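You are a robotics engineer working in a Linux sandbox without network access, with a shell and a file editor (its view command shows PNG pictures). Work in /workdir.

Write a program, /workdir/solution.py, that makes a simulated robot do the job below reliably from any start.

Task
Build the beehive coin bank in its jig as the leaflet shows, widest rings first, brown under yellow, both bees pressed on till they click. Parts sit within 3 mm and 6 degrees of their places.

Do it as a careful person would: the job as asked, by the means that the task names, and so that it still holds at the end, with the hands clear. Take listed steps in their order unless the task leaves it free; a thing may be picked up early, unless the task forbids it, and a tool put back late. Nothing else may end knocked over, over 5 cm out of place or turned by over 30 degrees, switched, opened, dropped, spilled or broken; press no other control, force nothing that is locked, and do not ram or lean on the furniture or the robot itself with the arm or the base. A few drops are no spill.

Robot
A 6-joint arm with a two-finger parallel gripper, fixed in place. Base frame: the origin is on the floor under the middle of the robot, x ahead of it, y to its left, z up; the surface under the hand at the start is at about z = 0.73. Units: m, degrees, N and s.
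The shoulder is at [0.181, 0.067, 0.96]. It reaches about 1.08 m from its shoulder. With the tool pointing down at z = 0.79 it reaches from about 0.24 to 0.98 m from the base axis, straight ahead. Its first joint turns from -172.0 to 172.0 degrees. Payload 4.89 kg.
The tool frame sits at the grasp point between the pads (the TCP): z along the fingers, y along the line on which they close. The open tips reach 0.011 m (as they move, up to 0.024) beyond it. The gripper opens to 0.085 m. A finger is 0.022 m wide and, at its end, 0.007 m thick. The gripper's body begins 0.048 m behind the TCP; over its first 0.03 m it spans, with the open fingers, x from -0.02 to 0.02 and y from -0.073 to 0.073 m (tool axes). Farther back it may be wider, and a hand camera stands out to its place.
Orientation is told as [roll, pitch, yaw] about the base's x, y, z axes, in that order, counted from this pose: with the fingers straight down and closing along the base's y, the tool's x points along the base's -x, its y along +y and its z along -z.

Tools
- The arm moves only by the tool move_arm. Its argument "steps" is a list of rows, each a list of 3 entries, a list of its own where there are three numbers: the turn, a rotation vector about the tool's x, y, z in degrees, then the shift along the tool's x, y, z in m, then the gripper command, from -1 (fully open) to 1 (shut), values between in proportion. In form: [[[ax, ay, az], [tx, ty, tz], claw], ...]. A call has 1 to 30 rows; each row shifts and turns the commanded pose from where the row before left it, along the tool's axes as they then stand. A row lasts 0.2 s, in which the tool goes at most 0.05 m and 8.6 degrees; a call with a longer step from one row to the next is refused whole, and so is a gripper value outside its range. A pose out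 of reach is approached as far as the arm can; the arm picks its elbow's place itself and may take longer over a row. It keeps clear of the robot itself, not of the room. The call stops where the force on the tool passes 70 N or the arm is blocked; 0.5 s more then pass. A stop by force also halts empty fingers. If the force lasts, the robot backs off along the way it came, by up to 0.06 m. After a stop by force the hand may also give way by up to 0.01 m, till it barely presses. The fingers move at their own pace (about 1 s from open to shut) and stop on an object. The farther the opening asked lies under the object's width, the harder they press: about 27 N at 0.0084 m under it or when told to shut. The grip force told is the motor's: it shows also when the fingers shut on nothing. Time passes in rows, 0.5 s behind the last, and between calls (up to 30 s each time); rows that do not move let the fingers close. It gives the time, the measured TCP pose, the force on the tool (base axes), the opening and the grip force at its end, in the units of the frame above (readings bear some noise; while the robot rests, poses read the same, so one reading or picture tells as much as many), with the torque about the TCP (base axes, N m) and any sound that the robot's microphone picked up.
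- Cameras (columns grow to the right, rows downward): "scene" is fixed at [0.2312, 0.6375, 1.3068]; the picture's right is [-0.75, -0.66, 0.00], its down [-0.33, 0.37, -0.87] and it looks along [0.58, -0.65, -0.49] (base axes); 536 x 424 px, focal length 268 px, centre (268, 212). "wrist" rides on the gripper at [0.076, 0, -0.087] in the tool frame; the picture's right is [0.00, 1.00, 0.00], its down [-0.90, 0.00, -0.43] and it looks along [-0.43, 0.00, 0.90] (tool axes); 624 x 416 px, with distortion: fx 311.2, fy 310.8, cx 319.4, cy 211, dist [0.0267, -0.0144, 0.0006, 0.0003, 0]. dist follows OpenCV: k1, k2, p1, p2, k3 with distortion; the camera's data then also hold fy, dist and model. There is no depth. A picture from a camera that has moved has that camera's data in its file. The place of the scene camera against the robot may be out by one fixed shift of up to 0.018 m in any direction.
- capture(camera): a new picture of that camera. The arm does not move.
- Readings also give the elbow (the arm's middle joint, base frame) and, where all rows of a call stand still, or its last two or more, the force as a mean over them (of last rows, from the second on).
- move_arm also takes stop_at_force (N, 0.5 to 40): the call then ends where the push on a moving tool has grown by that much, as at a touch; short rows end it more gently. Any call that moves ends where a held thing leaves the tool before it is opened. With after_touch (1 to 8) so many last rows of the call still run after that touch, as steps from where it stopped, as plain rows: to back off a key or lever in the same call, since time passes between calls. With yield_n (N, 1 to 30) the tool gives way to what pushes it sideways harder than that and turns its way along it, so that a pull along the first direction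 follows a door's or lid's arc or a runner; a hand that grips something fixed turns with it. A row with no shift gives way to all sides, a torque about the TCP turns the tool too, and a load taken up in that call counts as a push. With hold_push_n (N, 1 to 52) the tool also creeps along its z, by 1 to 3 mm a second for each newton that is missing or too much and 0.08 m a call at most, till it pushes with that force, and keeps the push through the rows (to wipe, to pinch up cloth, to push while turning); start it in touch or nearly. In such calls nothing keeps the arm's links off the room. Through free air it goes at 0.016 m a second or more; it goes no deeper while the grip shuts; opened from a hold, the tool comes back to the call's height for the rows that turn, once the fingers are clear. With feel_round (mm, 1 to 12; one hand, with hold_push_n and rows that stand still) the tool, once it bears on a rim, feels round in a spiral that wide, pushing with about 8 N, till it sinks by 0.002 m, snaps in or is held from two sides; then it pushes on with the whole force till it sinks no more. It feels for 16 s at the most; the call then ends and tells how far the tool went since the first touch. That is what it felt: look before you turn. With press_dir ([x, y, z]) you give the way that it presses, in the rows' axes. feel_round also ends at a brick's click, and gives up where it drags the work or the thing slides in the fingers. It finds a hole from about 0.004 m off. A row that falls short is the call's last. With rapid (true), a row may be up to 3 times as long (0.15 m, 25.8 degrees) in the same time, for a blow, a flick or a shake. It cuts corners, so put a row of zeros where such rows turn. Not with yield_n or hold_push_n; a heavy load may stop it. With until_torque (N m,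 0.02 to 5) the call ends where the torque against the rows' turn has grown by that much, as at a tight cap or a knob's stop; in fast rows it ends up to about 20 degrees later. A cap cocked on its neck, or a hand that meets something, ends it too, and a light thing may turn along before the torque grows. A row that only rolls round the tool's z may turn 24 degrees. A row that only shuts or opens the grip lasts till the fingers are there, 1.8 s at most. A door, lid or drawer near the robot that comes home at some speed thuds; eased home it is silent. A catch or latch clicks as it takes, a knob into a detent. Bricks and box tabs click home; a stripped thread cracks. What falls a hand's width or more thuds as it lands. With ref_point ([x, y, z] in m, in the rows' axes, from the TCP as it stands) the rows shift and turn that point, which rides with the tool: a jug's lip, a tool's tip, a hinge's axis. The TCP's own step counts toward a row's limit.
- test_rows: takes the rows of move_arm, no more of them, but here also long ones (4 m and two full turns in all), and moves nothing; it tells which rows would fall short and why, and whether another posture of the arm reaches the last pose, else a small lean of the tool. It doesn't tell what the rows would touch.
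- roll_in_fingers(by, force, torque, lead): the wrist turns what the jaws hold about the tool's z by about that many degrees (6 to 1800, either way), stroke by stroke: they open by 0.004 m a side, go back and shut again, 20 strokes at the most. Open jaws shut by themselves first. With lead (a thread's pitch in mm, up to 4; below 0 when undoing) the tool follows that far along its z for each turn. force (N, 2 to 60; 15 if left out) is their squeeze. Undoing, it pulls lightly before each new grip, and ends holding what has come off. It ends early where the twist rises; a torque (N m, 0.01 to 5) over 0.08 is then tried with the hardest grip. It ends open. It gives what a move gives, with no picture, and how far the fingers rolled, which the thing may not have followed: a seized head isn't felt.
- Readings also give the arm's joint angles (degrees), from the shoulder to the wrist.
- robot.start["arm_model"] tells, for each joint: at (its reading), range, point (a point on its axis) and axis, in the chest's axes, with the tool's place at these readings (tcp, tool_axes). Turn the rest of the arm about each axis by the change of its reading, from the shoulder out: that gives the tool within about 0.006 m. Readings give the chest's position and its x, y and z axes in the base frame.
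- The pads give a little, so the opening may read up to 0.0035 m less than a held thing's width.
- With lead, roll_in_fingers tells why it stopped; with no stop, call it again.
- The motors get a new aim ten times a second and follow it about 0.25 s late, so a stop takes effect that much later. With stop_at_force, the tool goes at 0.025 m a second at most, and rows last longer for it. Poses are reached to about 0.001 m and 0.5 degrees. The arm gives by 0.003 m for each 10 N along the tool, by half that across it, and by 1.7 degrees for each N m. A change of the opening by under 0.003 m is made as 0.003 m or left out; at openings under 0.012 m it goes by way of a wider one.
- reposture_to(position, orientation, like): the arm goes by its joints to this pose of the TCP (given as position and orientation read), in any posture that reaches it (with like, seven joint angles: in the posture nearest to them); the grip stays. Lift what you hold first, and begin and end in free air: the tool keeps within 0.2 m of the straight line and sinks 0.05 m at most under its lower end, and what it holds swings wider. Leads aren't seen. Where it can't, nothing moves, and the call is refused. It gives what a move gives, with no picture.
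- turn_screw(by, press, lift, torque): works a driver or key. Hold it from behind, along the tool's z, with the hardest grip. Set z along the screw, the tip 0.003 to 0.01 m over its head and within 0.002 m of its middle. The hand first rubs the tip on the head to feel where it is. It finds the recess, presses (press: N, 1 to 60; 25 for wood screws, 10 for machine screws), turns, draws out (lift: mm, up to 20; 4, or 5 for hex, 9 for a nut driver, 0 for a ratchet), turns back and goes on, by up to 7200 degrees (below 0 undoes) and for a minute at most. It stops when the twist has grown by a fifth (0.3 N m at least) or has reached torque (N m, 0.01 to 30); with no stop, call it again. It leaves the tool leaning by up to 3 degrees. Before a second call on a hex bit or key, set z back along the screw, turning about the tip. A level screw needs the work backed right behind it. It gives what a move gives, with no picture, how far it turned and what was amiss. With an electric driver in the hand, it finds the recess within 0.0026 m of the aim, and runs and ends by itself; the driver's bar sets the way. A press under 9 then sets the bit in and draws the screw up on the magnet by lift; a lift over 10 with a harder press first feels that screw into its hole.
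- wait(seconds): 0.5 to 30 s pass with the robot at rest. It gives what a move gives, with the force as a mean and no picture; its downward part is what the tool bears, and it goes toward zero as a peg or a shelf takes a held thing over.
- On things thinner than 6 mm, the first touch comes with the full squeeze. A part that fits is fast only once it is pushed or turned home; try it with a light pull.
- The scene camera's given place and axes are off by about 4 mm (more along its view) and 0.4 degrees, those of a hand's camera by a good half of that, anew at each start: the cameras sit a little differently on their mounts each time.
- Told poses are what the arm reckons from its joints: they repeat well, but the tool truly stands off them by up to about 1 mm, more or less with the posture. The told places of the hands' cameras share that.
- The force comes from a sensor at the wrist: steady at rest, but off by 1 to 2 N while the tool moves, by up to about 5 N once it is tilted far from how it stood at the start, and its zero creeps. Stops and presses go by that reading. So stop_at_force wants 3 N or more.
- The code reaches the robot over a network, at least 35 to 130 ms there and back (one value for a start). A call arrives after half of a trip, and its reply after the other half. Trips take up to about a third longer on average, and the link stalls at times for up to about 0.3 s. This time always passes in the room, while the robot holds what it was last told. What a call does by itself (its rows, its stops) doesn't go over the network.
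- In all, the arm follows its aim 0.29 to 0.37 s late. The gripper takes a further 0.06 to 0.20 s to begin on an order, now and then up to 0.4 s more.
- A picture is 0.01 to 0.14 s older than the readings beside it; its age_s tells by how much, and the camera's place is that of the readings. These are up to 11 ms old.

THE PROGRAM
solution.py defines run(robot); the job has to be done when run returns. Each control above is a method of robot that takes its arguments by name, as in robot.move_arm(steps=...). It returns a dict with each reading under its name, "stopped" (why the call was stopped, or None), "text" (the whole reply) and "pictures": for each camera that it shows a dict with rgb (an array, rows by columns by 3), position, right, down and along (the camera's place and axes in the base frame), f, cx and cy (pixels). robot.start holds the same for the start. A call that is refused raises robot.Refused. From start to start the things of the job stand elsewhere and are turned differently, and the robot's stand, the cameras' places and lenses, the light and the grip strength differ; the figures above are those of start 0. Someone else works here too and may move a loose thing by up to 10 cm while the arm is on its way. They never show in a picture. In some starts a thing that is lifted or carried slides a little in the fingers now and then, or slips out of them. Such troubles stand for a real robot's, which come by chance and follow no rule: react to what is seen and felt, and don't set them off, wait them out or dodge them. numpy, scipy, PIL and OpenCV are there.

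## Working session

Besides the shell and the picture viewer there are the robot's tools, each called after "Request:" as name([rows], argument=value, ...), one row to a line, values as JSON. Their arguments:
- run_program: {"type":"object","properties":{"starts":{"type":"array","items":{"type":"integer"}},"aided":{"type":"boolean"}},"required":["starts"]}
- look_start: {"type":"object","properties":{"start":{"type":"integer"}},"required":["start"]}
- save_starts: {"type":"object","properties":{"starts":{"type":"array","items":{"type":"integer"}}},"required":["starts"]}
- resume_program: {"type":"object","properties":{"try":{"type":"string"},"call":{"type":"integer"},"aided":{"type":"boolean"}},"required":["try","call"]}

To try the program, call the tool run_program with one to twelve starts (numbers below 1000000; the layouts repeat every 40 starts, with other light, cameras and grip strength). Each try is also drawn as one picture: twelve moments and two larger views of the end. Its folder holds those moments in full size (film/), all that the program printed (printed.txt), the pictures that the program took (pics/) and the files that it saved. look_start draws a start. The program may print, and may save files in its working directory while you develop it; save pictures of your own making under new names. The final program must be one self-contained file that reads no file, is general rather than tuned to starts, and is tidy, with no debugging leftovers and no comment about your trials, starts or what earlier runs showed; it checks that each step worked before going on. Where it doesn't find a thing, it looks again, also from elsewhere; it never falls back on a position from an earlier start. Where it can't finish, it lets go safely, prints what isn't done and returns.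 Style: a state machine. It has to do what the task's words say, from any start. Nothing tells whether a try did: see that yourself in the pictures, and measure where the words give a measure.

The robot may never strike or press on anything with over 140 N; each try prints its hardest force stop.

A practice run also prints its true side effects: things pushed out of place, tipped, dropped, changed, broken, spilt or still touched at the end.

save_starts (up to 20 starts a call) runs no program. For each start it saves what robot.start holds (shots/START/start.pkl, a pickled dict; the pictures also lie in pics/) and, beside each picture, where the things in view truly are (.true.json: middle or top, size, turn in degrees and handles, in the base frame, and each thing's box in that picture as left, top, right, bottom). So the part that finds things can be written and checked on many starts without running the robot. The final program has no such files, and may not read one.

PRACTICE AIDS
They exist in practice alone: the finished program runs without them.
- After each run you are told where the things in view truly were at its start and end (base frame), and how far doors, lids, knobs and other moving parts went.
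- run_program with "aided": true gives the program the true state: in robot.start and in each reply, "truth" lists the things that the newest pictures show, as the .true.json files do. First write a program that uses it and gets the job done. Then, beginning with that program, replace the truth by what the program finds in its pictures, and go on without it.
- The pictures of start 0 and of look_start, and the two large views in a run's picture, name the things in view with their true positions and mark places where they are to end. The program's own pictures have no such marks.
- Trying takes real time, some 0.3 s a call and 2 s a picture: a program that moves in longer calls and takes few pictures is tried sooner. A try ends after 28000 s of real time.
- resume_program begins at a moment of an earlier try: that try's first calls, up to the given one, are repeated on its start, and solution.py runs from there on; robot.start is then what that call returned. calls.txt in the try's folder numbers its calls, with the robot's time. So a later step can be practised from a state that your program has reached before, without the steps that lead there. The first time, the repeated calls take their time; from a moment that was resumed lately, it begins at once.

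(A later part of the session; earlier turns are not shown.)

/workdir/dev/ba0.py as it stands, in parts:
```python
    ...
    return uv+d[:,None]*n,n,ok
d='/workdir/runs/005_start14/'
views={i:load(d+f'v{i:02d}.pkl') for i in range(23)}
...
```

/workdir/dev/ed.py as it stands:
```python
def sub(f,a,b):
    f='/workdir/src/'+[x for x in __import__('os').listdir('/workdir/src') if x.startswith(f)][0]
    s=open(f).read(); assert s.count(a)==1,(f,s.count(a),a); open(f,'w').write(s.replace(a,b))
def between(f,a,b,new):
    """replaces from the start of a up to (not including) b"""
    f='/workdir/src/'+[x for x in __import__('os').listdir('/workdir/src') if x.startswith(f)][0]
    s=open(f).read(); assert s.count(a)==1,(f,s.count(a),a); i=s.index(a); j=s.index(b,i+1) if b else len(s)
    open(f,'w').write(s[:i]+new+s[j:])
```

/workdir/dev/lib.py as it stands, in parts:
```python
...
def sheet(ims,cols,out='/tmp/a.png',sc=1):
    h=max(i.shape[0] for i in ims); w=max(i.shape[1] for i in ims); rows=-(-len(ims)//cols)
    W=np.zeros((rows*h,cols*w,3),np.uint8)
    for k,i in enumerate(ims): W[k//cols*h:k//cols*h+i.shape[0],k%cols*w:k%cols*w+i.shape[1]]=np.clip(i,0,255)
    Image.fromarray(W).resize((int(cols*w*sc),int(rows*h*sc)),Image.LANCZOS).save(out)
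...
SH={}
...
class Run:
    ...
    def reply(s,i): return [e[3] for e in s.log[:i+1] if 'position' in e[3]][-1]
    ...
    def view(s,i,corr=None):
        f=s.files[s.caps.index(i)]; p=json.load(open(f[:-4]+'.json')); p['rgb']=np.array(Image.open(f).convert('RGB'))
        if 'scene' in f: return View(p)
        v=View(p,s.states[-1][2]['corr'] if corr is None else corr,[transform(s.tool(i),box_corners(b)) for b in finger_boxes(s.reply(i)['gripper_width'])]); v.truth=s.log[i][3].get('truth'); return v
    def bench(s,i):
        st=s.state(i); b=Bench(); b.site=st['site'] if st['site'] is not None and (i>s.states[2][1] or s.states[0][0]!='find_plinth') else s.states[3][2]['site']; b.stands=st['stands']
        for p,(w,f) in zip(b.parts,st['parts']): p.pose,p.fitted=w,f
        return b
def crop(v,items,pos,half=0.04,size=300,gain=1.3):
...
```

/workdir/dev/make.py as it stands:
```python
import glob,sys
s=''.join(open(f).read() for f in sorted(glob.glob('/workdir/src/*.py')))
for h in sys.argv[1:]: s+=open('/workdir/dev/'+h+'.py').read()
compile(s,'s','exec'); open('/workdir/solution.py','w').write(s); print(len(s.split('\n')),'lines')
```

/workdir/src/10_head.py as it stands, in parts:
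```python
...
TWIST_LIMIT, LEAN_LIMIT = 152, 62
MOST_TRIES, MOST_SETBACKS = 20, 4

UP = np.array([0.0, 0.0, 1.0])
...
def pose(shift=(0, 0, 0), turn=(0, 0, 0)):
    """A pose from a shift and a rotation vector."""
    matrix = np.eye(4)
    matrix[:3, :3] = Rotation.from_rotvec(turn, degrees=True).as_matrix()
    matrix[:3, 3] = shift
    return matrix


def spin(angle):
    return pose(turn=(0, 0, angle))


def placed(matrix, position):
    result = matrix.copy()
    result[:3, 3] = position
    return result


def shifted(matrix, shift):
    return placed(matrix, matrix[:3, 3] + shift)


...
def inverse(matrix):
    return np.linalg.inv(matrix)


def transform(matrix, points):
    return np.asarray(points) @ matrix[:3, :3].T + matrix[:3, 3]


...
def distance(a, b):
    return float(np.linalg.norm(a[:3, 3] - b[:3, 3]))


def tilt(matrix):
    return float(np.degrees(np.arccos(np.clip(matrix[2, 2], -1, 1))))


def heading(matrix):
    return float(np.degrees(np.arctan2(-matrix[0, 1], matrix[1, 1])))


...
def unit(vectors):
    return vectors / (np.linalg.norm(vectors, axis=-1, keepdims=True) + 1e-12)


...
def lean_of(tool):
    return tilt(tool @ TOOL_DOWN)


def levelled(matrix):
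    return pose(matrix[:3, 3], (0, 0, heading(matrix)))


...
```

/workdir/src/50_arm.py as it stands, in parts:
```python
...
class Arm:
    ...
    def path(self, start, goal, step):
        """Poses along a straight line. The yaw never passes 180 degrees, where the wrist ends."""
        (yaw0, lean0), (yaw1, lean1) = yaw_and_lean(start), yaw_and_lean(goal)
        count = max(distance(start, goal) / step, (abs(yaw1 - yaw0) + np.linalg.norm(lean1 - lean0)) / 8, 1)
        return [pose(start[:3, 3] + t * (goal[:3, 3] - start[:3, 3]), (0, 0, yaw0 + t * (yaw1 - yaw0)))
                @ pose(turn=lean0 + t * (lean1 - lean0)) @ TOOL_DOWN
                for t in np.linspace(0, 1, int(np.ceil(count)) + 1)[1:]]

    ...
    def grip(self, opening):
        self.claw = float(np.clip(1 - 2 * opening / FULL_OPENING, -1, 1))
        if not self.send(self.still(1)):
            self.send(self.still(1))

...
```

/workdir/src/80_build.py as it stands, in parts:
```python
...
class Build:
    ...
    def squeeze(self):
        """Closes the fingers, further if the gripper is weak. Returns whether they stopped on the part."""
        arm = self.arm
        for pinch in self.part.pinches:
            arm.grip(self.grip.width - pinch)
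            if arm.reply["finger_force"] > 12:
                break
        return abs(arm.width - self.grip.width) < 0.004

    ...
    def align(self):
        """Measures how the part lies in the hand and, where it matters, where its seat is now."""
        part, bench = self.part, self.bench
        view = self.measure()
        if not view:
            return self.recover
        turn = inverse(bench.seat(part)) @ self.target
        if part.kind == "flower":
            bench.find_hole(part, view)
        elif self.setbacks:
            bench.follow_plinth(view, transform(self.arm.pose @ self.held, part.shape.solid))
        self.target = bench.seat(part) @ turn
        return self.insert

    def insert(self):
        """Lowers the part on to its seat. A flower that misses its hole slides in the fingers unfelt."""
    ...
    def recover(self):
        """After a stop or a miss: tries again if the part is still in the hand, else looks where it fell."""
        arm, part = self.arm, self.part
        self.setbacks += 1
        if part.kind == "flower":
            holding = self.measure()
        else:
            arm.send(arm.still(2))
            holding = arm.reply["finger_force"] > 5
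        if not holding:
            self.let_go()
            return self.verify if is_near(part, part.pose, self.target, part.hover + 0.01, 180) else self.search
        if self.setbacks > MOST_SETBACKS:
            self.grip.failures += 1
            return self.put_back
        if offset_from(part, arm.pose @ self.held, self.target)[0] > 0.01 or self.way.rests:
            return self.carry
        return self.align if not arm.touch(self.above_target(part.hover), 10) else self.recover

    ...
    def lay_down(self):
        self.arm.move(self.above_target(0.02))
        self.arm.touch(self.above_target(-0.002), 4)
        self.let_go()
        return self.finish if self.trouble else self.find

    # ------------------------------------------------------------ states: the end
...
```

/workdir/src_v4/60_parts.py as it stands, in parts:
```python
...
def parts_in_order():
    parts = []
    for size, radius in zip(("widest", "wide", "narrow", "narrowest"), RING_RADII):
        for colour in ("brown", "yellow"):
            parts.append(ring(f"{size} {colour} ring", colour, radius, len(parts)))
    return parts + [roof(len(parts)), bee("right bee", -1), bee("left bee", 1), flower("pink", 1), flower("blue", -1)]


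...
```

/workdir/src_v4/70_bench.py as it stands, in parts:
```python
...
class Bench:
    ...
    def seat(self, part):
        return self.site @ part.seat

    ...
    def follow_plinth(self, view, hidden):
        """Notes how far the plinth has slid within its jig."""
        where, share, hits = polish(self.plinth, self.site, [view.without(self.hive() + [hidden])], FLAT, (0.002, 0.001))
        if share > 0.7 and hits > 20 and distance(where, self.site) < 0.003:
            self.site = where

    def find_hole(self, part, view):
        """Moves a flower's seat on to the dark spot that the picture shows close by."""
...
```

View /tmp/a.png

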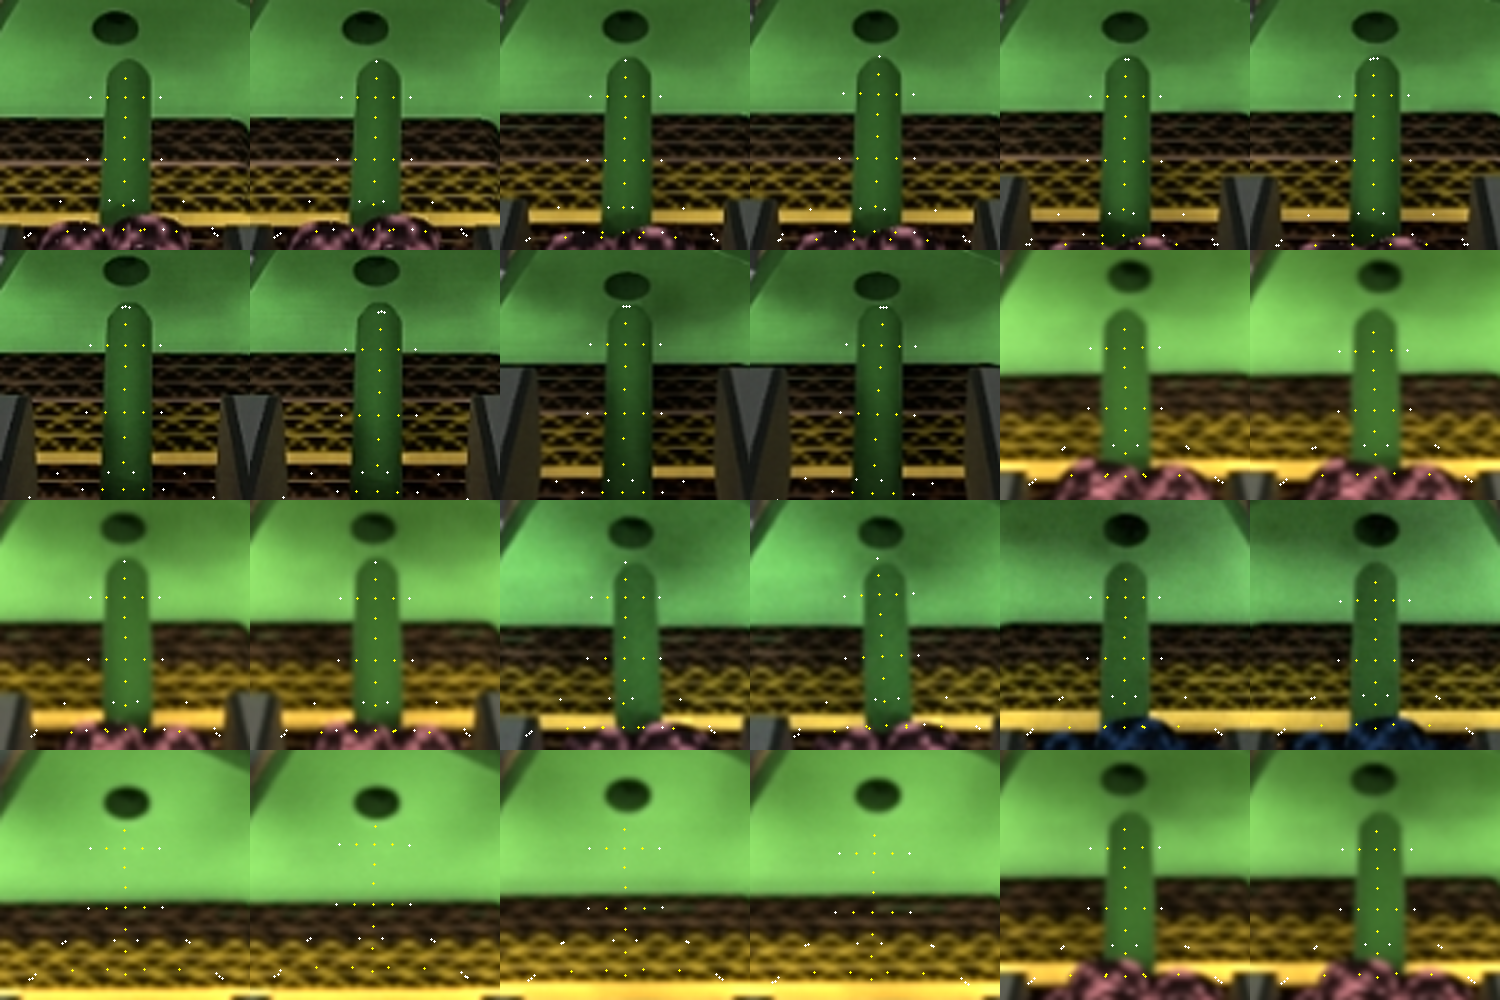

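```bash
cd /workdir && cat > /tmp/t1.py <<'EOF'
exec(open('/workdir/dev/lib.py').read())
for d in ('028_start12','028_start39','028_start1','027_start39'):
    R=Run('/workdir/runs/'+d)
    for k,(n,i,st) in enumerate(R.states[:-2]):
        if n=='carry' and 'flower' in st['part'] and R.states[k+1][0]=='align':
            P=st['parts'][11 if 'pink' in st['part'] else 12][0]
            if tilt(P)<10: continue
            nm=st['part'].replace(' ',' card '); sh=SH[nm]
            tr=lambda j:[t for t in R.log[j][3].get('truth') or [] if t['name']==nm]
            j=max(c for c in R.caps if c<i and tr(c)); t=tr(j)[0]
            tool=R.tool(i-1); a=R.states[k+1][1]; t2=tr(a); tool2=R.tool(a)
            if not t2: continue
            t2=t2[0]
            print(d,i,'lying: believed',transform(P,sh.middle)*1000,f'{tilt(P):.1f}','true',t['centre'],t['tilt'],t['foot_top_z'],'w',R.reply(i-1)['gripper_width'],R.reply(a)['gripper_width'],R.reply(a)['finger_force'],'lean',round(lean_of(tool)))
            print('    in tool: believed',transform(st['held'],sh.middle)*1000,'true at pick',transform(inverse(tool),t['centre'])*1000,'true at align',transform(inverse(tool2),t2['centre'])*1000,t2['tilt'])
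EOF
python3 /tmp/t1.py
```

```text
028_start12 242 lying: believed [650.74 230.61 757.96] 75.0 true [0.65, 0.231, 0.76] 74 [0.734, 0.787] w 0.0295 0.0295 0.2 lean 50
    in tool: believed [ 7.73 -0.   36.04] true at pick [ 8.98  1.3  34.45] true at align [ 9.45  0.05 33.87] 1
028_start39 232 lying: believed [701.41 229.18 758.16] 75.0 true [0.701, 0.23, 0.76] 74 [0.732, 0.788] w 0.0297 0.0297 0.5 lean 50
    in tool: believed [ 8.31 -0.   35.63] true at pick [ 9.19  0.71 33.83] true at align [ 9.88  0.07 34.1 ] 0
028_start1 283 lying: believed [743.27 -61.36 761.77] 73.3 true [0.743, -0.061, 0.76] 74 [0.734, 0.787] w 0.0296 0.0296 0.3 lean 52
    in tool: believed [ 4.85 -2.15 38.79] true at pick [ 3.9  -2.5  40.13] true at align [ 3.7  -1.2  41.11] 2
028_start1 350 lying: believed [751.29 181.55 757.98] 74.7 true [0.751, 0.181, 0.76] 75 [0.734, 0.786] w 0.0293 0.0296 1.0 lean 50
    in tool: believed [ 8.18 -0.   35.49] true at pick [10.07 -0.06 34.6 ] true at align [ 9.77  0.53 34.25] 1
027_start39 233 lying: believed [701.32 280.37 758.16] 75.0 true [0.701, 0.28, 0.76] 74 [0.734, 0.787] w 0.0303 0.0303 0.1 lean 50
    in tool: believed [ 8.2  0.  35.2] true at pick [ 9.91  0.57 34.28] true at align [180.09  34.86   6.02] 74
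027_start39 256 lying: believed [702.24 281.32 759.56] 75.0 true [0.701, 0.281, 0.76] 74 [0.734, 0.787] w 0.0303 0.0303 0.1 lean 50
    in tool: believed [ 9.42 -0.   35.55] true at pick [10.03  0.97 35.52] true at align [179.2   34.03   6.4 ] 74
027_start39 279 lying: believed [700.45 278.45 759.56] 75.0 true [0.7, 0.278, 0.76] 74 [0.735, 0.785] w 0.0303 0.0303 0.1 lean 50
    in tool: believed [ 8.25  0.   34.78] true at pick [ 8.81  0.95 34.86] true at align [ 9.96  0.63 34.11] 1
```

```bash
cd /workdir && cat > /tmp/e.py <<'EOF'
import sys; sys.path.insert(0,'/workdir/dev')
from ed import *
sub('80','''        return self.finish if self.trouble else self.find
''','''        return self.finish if self.trouble else self.search
''')
between('80','''        turn = inverse(bench.seat(part)) @ self.target
''','''        return self.insert
''','''        turn = levelled(placed(inverse(bench.seat(part)) @ self.target, 0))
        if part.kind == "flower":
            bench.find_hole(part, view)
            turn[:3, 3] = STEM_OFFSETS[self.setbacks % len(STEM_OFFSETS)] * unit(view.camera[:3, 1] * [1, 1, 0])
        elif self.setbacks:
            bench.follow_plinth(view, transform(self.arm.pose @ self.held, part.shape.solid))
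        self.target = bench.seat(part) @ turn
''')
sub('10','''MOST_TRIES, MOST_SETBACKS = 20, 4
''','''MOST_TRIES, MOST_SETBACKS, MOST_SLIDE = 20, 4, 0.014
STEM_OFFSETS = (0, 0.002, -0.002)       # along the camera's view, in which it judges a stem's place worst
''')
sub('80','''        if self.setbacks > MOST_SETBACKS:
''','''        if self.setbacks > MOST_SETBACKS or distance(self.held, inverse(self.grip.tool)) > MOST_SLIDE:
''')
EOF
python3 /tmp/e.py; grep -n "def align" -A18 src/80_build.py
```

```text
291:    def align(self):
292-        """Measures how the part lies in the hand and, where it matters, where its seat is now."""
293-        part, bench = self.part, self.bench
294-        view = self.measure()
295-        if not view:
296-            return self.recover
297-        turn = levelled(placed(inverse(bench.seat(part)) @ self.target, 0))
298-        if part.kind == "flower":
299-            bench.find_hole(part, view)
300-            turn[:3, 3] = STEM_OFFSETS[self.setbacks % len(STEM_OFFSETS)] * unit(view.camera[:3, 1] * [1, 1, 0])
301-        elif self.setbacks:
302-            bench.follow_plinth(view, transform(self.arm.pose @ self.held, part.shape.solid))
303-        self.target = bench.seat(part) @ turn
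304-        return self.insert
305-
306-    def insert(self):
307-        """Lowers the part on to its seat. A flower that misses its hole slides in the fingers unfelt."""
308-        arm, part, clicks = self.arm, self.part, self.arm.clicks
309-        arm.move(self.above_target(part.hover - 0.003))
```

```bash
cd /workdir && cat > /tmp/e.py <<'EOF'
import sys; sys.path.insert(0,'/workdir/dev')
from ed import *
between('80','''        turn = levelled(placed(''','''        return self.insert
''','''        turn, offset = heading(inverse(bench.seat(part)) @ self.target), 0
        if part.kind == "flower":
            bench.find_hole(part, view)
            offset = STEM_OFFSETS[self.setbacks % len(STEM_OFFSETS)]
        elif self.setbacks:
            bench.follow_plinth(view, transform(self.arm.pose @ self.held, part.shape.solid))
        self.target = shifted(bench.seat(part) @ spin(turn), offset * unit(self.arm.pose[:3, 0] * [1, 1, 0]))
''')
EOF
python3 /tmp/e.py
cat > dev/x2.py <<'EOF'

DROPS={'pink flower':1,'blue flower':1,'right bee':1,'left bee':1}; SEED=7; LATE=0.4; MOST_TRIES=12
EOF
python3 dev/make.py hook drop x2
```

```text
1509 lines
```

Request:
run_program(starts=[12,3,8,19], aided=true)

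```text
start 12: the program ran to its end; ended at 1420 s after 500 calls; force stops 0; side effects: none; picture: runs/031_start12/film.png
truly, at the start (base frame, m): widest brown ring middle [0.785, -0.233, 0.756], turned -90.0 degrees; widest yellow ring middle [0.785, 0.333, 0.756], turned -90.0 degrees; wide brown ring middle [0.848, 0.222, 0.756], turned -90.0 degrees; wide yellow ring middle [0.848, -0.122, 0.756], turned -90.0 degrees; narrow brown ring middle [0.7, -0.122, 0.756], turned -90.0 degrees; narrow yellow ring middle [0.7, 0.222, 0.756], turned -90.0 degrees; narrowest brown ring middle [0.64, 0.333, 0.756], turned -90.0 degrees; narrowest yellow ring middle [0.64, -0.233, 0.756], turned -90.0 degrees; slotted hive roof middle [0.622, 0.05, 0.756], turned -90.0 degrees; pink card flower middle [0.855, 0.005, 0.776], turned -90.0 degrees; blue card flower middle [0.855, 0.095, 0.776], turned -90.0 degrees; bee cap middle [0.622, 0.132, 0.763], turned -90.0 degrees; bee cap middle [0.622, -0.032, 0.763], turned -90.0 degrees
truly, at the end (base frame, m): widest brown ring middle [0.74, 0.049, 0.774], turned -90.0 degrees; widest yellow ring middle [0.74, 0.049, 0.786], turned -90.0 degrees; wide brown ring middle [0.74, 0.05, 0.798], turned -90.0 degrees; wide yellow ring middle [0.74, 0.051, 0.81], turned -90.0 degrees; narrow brown ring middle [0.74, 0.051, 0.822], turned -89.0 degrees; narrow yellow ring middle [0.74, 0.049, 0.834], turned -90.0 degrees; narrowest brown ring middle [0.739, 0.051, 0.846], turned -90.0 degrees; narrowest yellow ring middle [0.739, 0.05, 0.858], turned -90.0 degrees; slotted hive roof middle [0.74, 0.05, 0.87], turned -90.0 degrees; pink card flower middle [0.703, 0.118, 0.782], turned 150.0 degrees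; blue card flower middle [0.824, 0.051, 0.765], turned -86.0 degrees; bee cap middle [0.74, 0.072, 0.891], turned 91.0 degrees; bee cap middle [0.74, 0.028, 0.891], turned -90.0 degrees; hive plinth middle [0.74, 0.05, 0.82], turned -90.0 degrees; beehive board middle [0.74, 0.05, 0.747], turned -90.0 degrees
right bee fin gra car rec ver sea fin gra car lay sea fin gra car ali ins ver nex
left bee fin gra car rec sea fin gra car lay sea fin gra car ali ins ver nex
pink flower fin gra car rec sea fin gra car lay sea fin gra car lay sea fin gra car ali ins ver nex
pink flower fin gra str ver nex
pink flower fin gra str ver nex
pink flower fin gra str ver nex
last: fin gra car rec sea fin sea fin sea fin sea fin sea fin sea fin sea fin sea fin sea fin sea fin sea fin sea fin sea fin fin the blue flower could not be fitted ['blue flower']

start 3: the program ran to its end; ended at 889 s after 408 calls; force stops 0; side effects: none; picture: runs/031_start3/film.png
truly, at the start (base frame, m): widest brown ring middle [0.835, -0.283, 0.756], turned -90.0 degrees; widest yellow ring middle [0.835, 0.283, 0.756], turned -90.0 degrees; wide brown ring middle [0.898, 0.172, 0.756], turned -90.0 degrees; wide yellow ring middle [0.898, -0.172, 0.756], turned -90.0 degrees; narrow brown ring middle [0.75, -0.172, 0.756], turned -90.0 degrees; narrow yellow ring middle [0.75, 0.172, 0.756], turned -90.0 degrees; narrowest brown ring middle [0.69, 0.283, 0.756], turned -90.0 degrees; narrowest yellow ring middle [0.69, -0.283, 0.756], turned -90.0 degrees; slotted hive roof middle [0.672, 0.0, 0.756], turned -90.0 degrees; pink card flower middle [0.905, -0.045, 0.776], turned -90.0 degrees; blue card flower middle [0.905, 0.045, 0.776], turned -90.0 degrees; bee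 cap middle [0.672, 0.082, 0.763], turned -90.0 degrees
truly, at the end (base frame, m): widest brown ring middle [0.791, -0.001, 0.774], turned -90.0 degrees; widest yellow ring middle [0.79, 0.0, 0.786], turned -90.0 degrees; wide brown ring middle [0.79, 0.0, 0.798], turned -90.0 degrees; wide yellow ring middle [0.79, -0.001, 0.81], turned -89.0 degrees; narrow brown ring middle [0.79, 0.0, 0.822], turned -90.0 degrees; narrow yellow ring middle [0.79, -0.001, 0.834], turned -90.0 degrees; narrowest brown ring middle [0.79, 0.001, 0.846], turned -90.0 degrees; narrowest yellow ring middle [0.79, -0.001, 0.858], turned -89.0 degrees; slotted hive roof middle [0.79, 0.0, 0.87], turned -90.0 degrees; pink card flower middle [0.754, 0.068, 0.782], turned -29.0 degrees; blue card flower middle [0.754, -0.069, 0.782], turned 89.0 degrees; bee cap middle [0.79, 0.022, 0.891], turned -90.0 degrees; bee cap middle [0.79, -0.022, 0.891], turned -103.0 degrees; hive plinth middle [0.79, 0.0, 0.82], turned -90.0 degrees; beehive board middle [0.79, 0.0, 0.747], turned -90.0 degrees
narrowest yellow ring fin gra car rec sea fin gra car ali ins ver nex
right bee fin gra car rec ver pre ver nex
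left bee fin gra car rec sea fin gra car lay sea fin gra car ali ins ver nex
pink flower fin gra car rec sea fin gra car lay sea fin gra car ali ins ver nex
pink flower fin gra str ver nex
blue flower fin gra car rec sea fin gra car lay sea fin gra car ali ins ver nex
blue flower fin gra str ver nex
last: ins fin None []

start 8: the program ran to its end; ended at 841 s after 270 calls; force stops 0; side effects: none; picture: runs/031_start8/film.png
truly, at the start (base frame, m): widest brown ring middle [0.835, -0.233, 0.756], turned -90.0 degrees; widest yellow ring middle [0.835, 0.333, 0.756], turned -90.0 degrees; wide brown ring middle [0.898, 0.222, 0.756], turned -90.0 degrees; wide yellow ring middle [0.898, -0.122, 0.756], turned -90.0 degrees; narrow brown ring middle [0.75, -0.122, 0.756], turned -90.0 degrees; narrow yellow ring middle [0.75, 0.222, 0.756], turned -90.0 degrees; narrowest brown ring middle [0.69, 0.333, 0.756], turned -90.0 degrees; narrowest yellow ring middle [0.69, -0.233, 0.756], turned -90.0 degrees; slotted hive roof middle [0.672, 0.05, 0.756], turned -90.0 degrees; pink card flower middle [0.905, 0.005, 0.776], turned -90.0 degrees; blue card flower middle [0.905, 0.095, 0.776], turned -90.0 degrees; bee cap middle [0.672, 0.132, 0.763], turned -90.0 degrees; bee cap middle [0.672, -0.032, 0.763], turned -90.0 degrees; hive plinth middle [0.79, 0.05, 0.82], turned -90.0 degrees; beehive board middle [0.79, 0.05, 0.747], turned -90.0 degrees
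truly, at the end (base frame, m): widest brown ring middle [0.79, 0.05, 0.774], turned -90.0 degrees; widest yellow ring middle [0.79, 0.05, 0.786], turned -90.0 degrees; wide brown ring middle [0.791, 0.049, 0.798], turned -90.0 degrees; wide yellow ring middle [0.79, 0.051, 0.81], turned -90.0 degrees; narrow brown ring middle [0.79, 0.05, 0.822], turned -90.0 degrees; narrow yellow ring middle [0.79, 0.05, 0.834], turned -90.0 degrees; narrowest brown ring middle [0.79, 0.05, 0.846], turned -90.0 degrees; narrowest yellow ring middle [0.79, 0.05, 0.858], turned -90.0 degrees; slotted hive roof middle [0.79, 0.05, 0.87], turned -90.0 degrees; pink card flower middle [0.905, 0.005, 0.776], turned -90.0 degrees; blue card flower middle [0.905, 0.095, 0.776], turned -90.0 degrees; bee cap middle [0.672, 0.132, 0.763], turned -90.0 degrees; bee cap middle [0.779, -0.018, 0.777], turned 90.0 degrees; hive plinth middle [0.79, 0.05, 0.82], turned -90.0 degrees; beehive board middle [0.79, 0.05, 0.747], turned -90.0 degrees
wide brown ring fin gra fin fin gra car ali ins ver nex
last: fin gra car rec ver sea fin sea fin sea fin sea fin sea fin fin fin sea fin sea fin sea fin sea fin sea fin sea fin fin the right bee could not be fitted ['right bee']

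start 19: the program ran to its end; ended at 882 s after 277 calls; force stops 0; side effects: none; picture: runs/031_start19/film.png
truly, at the start (base frame, m): widest brown ring middle [0.835, -0.283, 0.756], turned -90.0 degrees; widest yellow ring middle [0.835, 0.283, 0.756], turned -90.0 degrees; wide brown ring middle [0.898, 0.172, 0.756], turned -90.0 degrees; wide yellow ring middle [0.898, -0.172, 0.756], turned -90.0 degrees; narrow brown ring middle [0.75, -0.172, 0.756], turned -90.0 degrees; narrow yellow ring middle [0.75, 0.172, 0.756], turned -90.0 degrees; narrowest brown ring middle [0.69, 0.283, 0.756], turned -90.0 degrees; narrowest yellow ring middle [0.69, -0.283, 0.756], turned -90.0 degrees; slotted hive roof middle [0.672, 0.0, 0.756], turned -90.0 degrees; pink card flower middle [0.905, -0.045, 0.776], turned -90.0 degrees; blue card flower middle [0.905, 0.045, 0.776], turned -90.0 degrees; bee cap middle [0.672, 0.082, 0.763], turned -90.0 degrees; bee cap middle [0.672, -0.082, 0.763], turned -90.0 degrees
truly, at the end (base frame, m): widest brown ring middle [0.791, -0.001, 0.774], turned -90.0 degrees; widest yellow ring middle [0.791, -0.001, 0.786], turned -90.0 degrees; wide brown ring middle [0.79, 0.0, 0.798], turned -90.0 degrees; wide yellow ring middle [0.79, -0.001, 0.81], turned -90.0 degrees; narrow brown ring middle [0.79, -0.001, 0.822], turned -90.0 degrees; narrow yellow ring middle [0.79, -0.001, 0.834], turned -90.0 degrees; narrowest brown ring middle [0.791, -0.001, 0.846], turned -90.0 degrees; narrowest yellow ring middle [0.79, -0.001, 0.858], turned -90.0 degrees; slotted hive roof middle [0.79, -0.001, 0.87], turned -90.0 degrees; pink card flower middle [0.905, -0.045, 0.776], turned -90.0 degrees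; blue card flower middle [0.905, 0.045, 0.776], turned -90.0 degrees; bee cap middle [0.672, 0.082, 0.763], turned -90.0 degrees; bee cap middle [0.718, -0.059, 0.759], turned -175.0 degrees; hive plinth middle [0.79, 0.0, 0.82], turned -90.0 degrees; beehive board middle [0.79, 0.0, 0.747], turned -90.0 degrees
narrowest brown ring fin gra fin fin gra car ali ins ver nex
last: fin gra car rec ver sea fin sea fin sea fin sea fin sea fin sea fin sea fin sea fin sea fin sea fin sea fin sea fin sea fin fin the right bee could not be fitted ['right bee']
```

```bash
cd /workdir && cat > /tmp/t1.py <<'EOF'
exec(open('/workdir/dev/lib.py').read())
ims=[]
for d,pn,tn in (('031_start12','blue flower','blue card flower'),('031_start8','right bee','bee cap'),('031_start19','right bee','bee cap')):
    R=Run('/workdir/runs/'+d)
    S=[(n,i,st) for n,i,st in R.states if st['part']==pn]
    k=[j for j,s in enumerate(S) if s[0]=='search'][0]
    for n,i,st in S[k+1:k+12:2]:
        P=dict(zip([p.name for p in parts_in_order()],st['parts']))[pn][0]; sh=SH[tn]
        print(d,n,i,transform(P,sh.middle)*1000,f'tilt {tilt(P):.0f} axis',P[:3,2],'y',P[:3,1])
    n,i,st=S[k+1]; P=dict(zip([p.name for p in parts_in_order()],st['parts']))[pn][0]
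    cs=[c for c in R.caps if S[k][1]<=c<i]
    c0=transform(P,sh.middle); t=min([t for c in cs for t in R.log[c][3]['truth'] if t['name']==tn],key=lambda t:np.linalg.norm(c0-t['centre'])); print(t)
    ims+=[crop(R.view(c),[(sh,P)],t['centre'],0.06,330) for c in cs[:4]]+[np.zeros((330,330,3))]*(4-len(cs[:4]))
sheet(ims,4)
EOF
python3 /tmp/t1.py
```

```text
031_start12 find 411 [813.7   50.86 763.22] tilt 96 axis [-0.99 -0.06 -0.1 ] y [-0.05  1.   -0.08]
031_start12 find 418 [811.96  51.1  759.86] tilt 75 axis [-0.96 -0.13  0.26] y [-0.13  0.99  0.  ]
031_start12 find 425 [811.19  50.66 759.86] tilt 75 axis [-0.95 -0.15  0.26] y [-0.15  0.99  0.  ]
031_start12 find 432 [813.5   50.81 764.5 ] tilt 94 axis [-1.   -0.07 -0.07] y [-0.08  0.98  0.2 ]
031_start12 find 439 [813.16  50.94 764.78] tilt 94 axis [-1.   -0.07 -0.07] y [-0.07  1.   -0.  ]
031_start12 find 446 [811.24  51.39 759.86] tilt 75 axis [-0.96 -0.12  0.26] y [-0.13  0.99  0.  ]
{'name': 'blue card flower', 'centre': [0.824, 0.051, 0.765], 'size': [0.031, 0.031, 0.052], 'yaw': -86.0, 'tilt': 88, 'foot_top_z': [0.747, 0.783]}
031_start8 find 191 [778.85 -16.89 776.96] tilt 90 axis [-1.    0.02  0.  ] y [ 0.01  0.71 -0.71]
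031_start8 find 198 [787.87   0.84 776.96] tilt 90 axis [0.13 0.99 0.  ] y [-0.7   0.09 -0.71]
031_start8 find 205 [785.46 -11.36 776.96] tilt 90 axis [0.15 0.99 0.  ] y [ 0.  0. -1.]
031_start8 find 212 [785.71 -11.71 776.96] tilt 90 axis [0.19 0.98 0.  ] y [-0.69  0.13 -0.71]
031_start8 find 219 [787.33  -3.47 780.96] tilt 0 axis [0. 0. 1.] y [-0.99  0.13  0.  ]
031_start8 find 226 [778.6  -17.7  776.96] tilt 90 axis [-1.    0.08  0.  ] y [ 0.06  0.7  -0.71]
{'name': 'bee cap', 'centre': [0.779, -0.018, 0.777], 'size': [0.018, 0.018, 0.026], 'yaw': 90.0, 'tilt': 90, 'foot_top_z': [0.764, 0.79]}
031_start19 find 191 [718.29 -59.76 758.36] tilt 90 axis [ 0.08 -1.    0.  ] y [-0.71 -0.05  0.71]
031_start19 find 198 [718.14 -59.71 758.36] tilt 90 axis [ 0.06 -1.    0.  ] y [-0.71 -0.04  0.71]
031_start19 find 205 [717.99 -59.63 758.36] tilt 90 axis [ 0.08 -1.    0.  ] y [-0.7  -0.06  0.71]
031_start19 find 212 [718.1  -59.65 758.36] tilt 90 axis [ 0.13 -0.99  0.  ] y [-0.7  -0.09  0.71]
031_start19 find 219 [718.09 -59.77 758.36] tilt 90 axis [ 0.11 -0.99  0.  ] y [-0.7  -0.08  0.71]
031_start19 find 226 [718.24 -59.67 758.36] tilt 90 axis [ 0.12 -0.99  0.  ] y [-0.7  -0.08  0.71]
{'name': 'bee cap', 'centre': [0.718, -0.059, 0.759], 'size': [0.018, 0.018, 0.026], 'yaw': -175.0, 'tilt': 90, 'foot_top_z': [0.746, 0.772]}
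```

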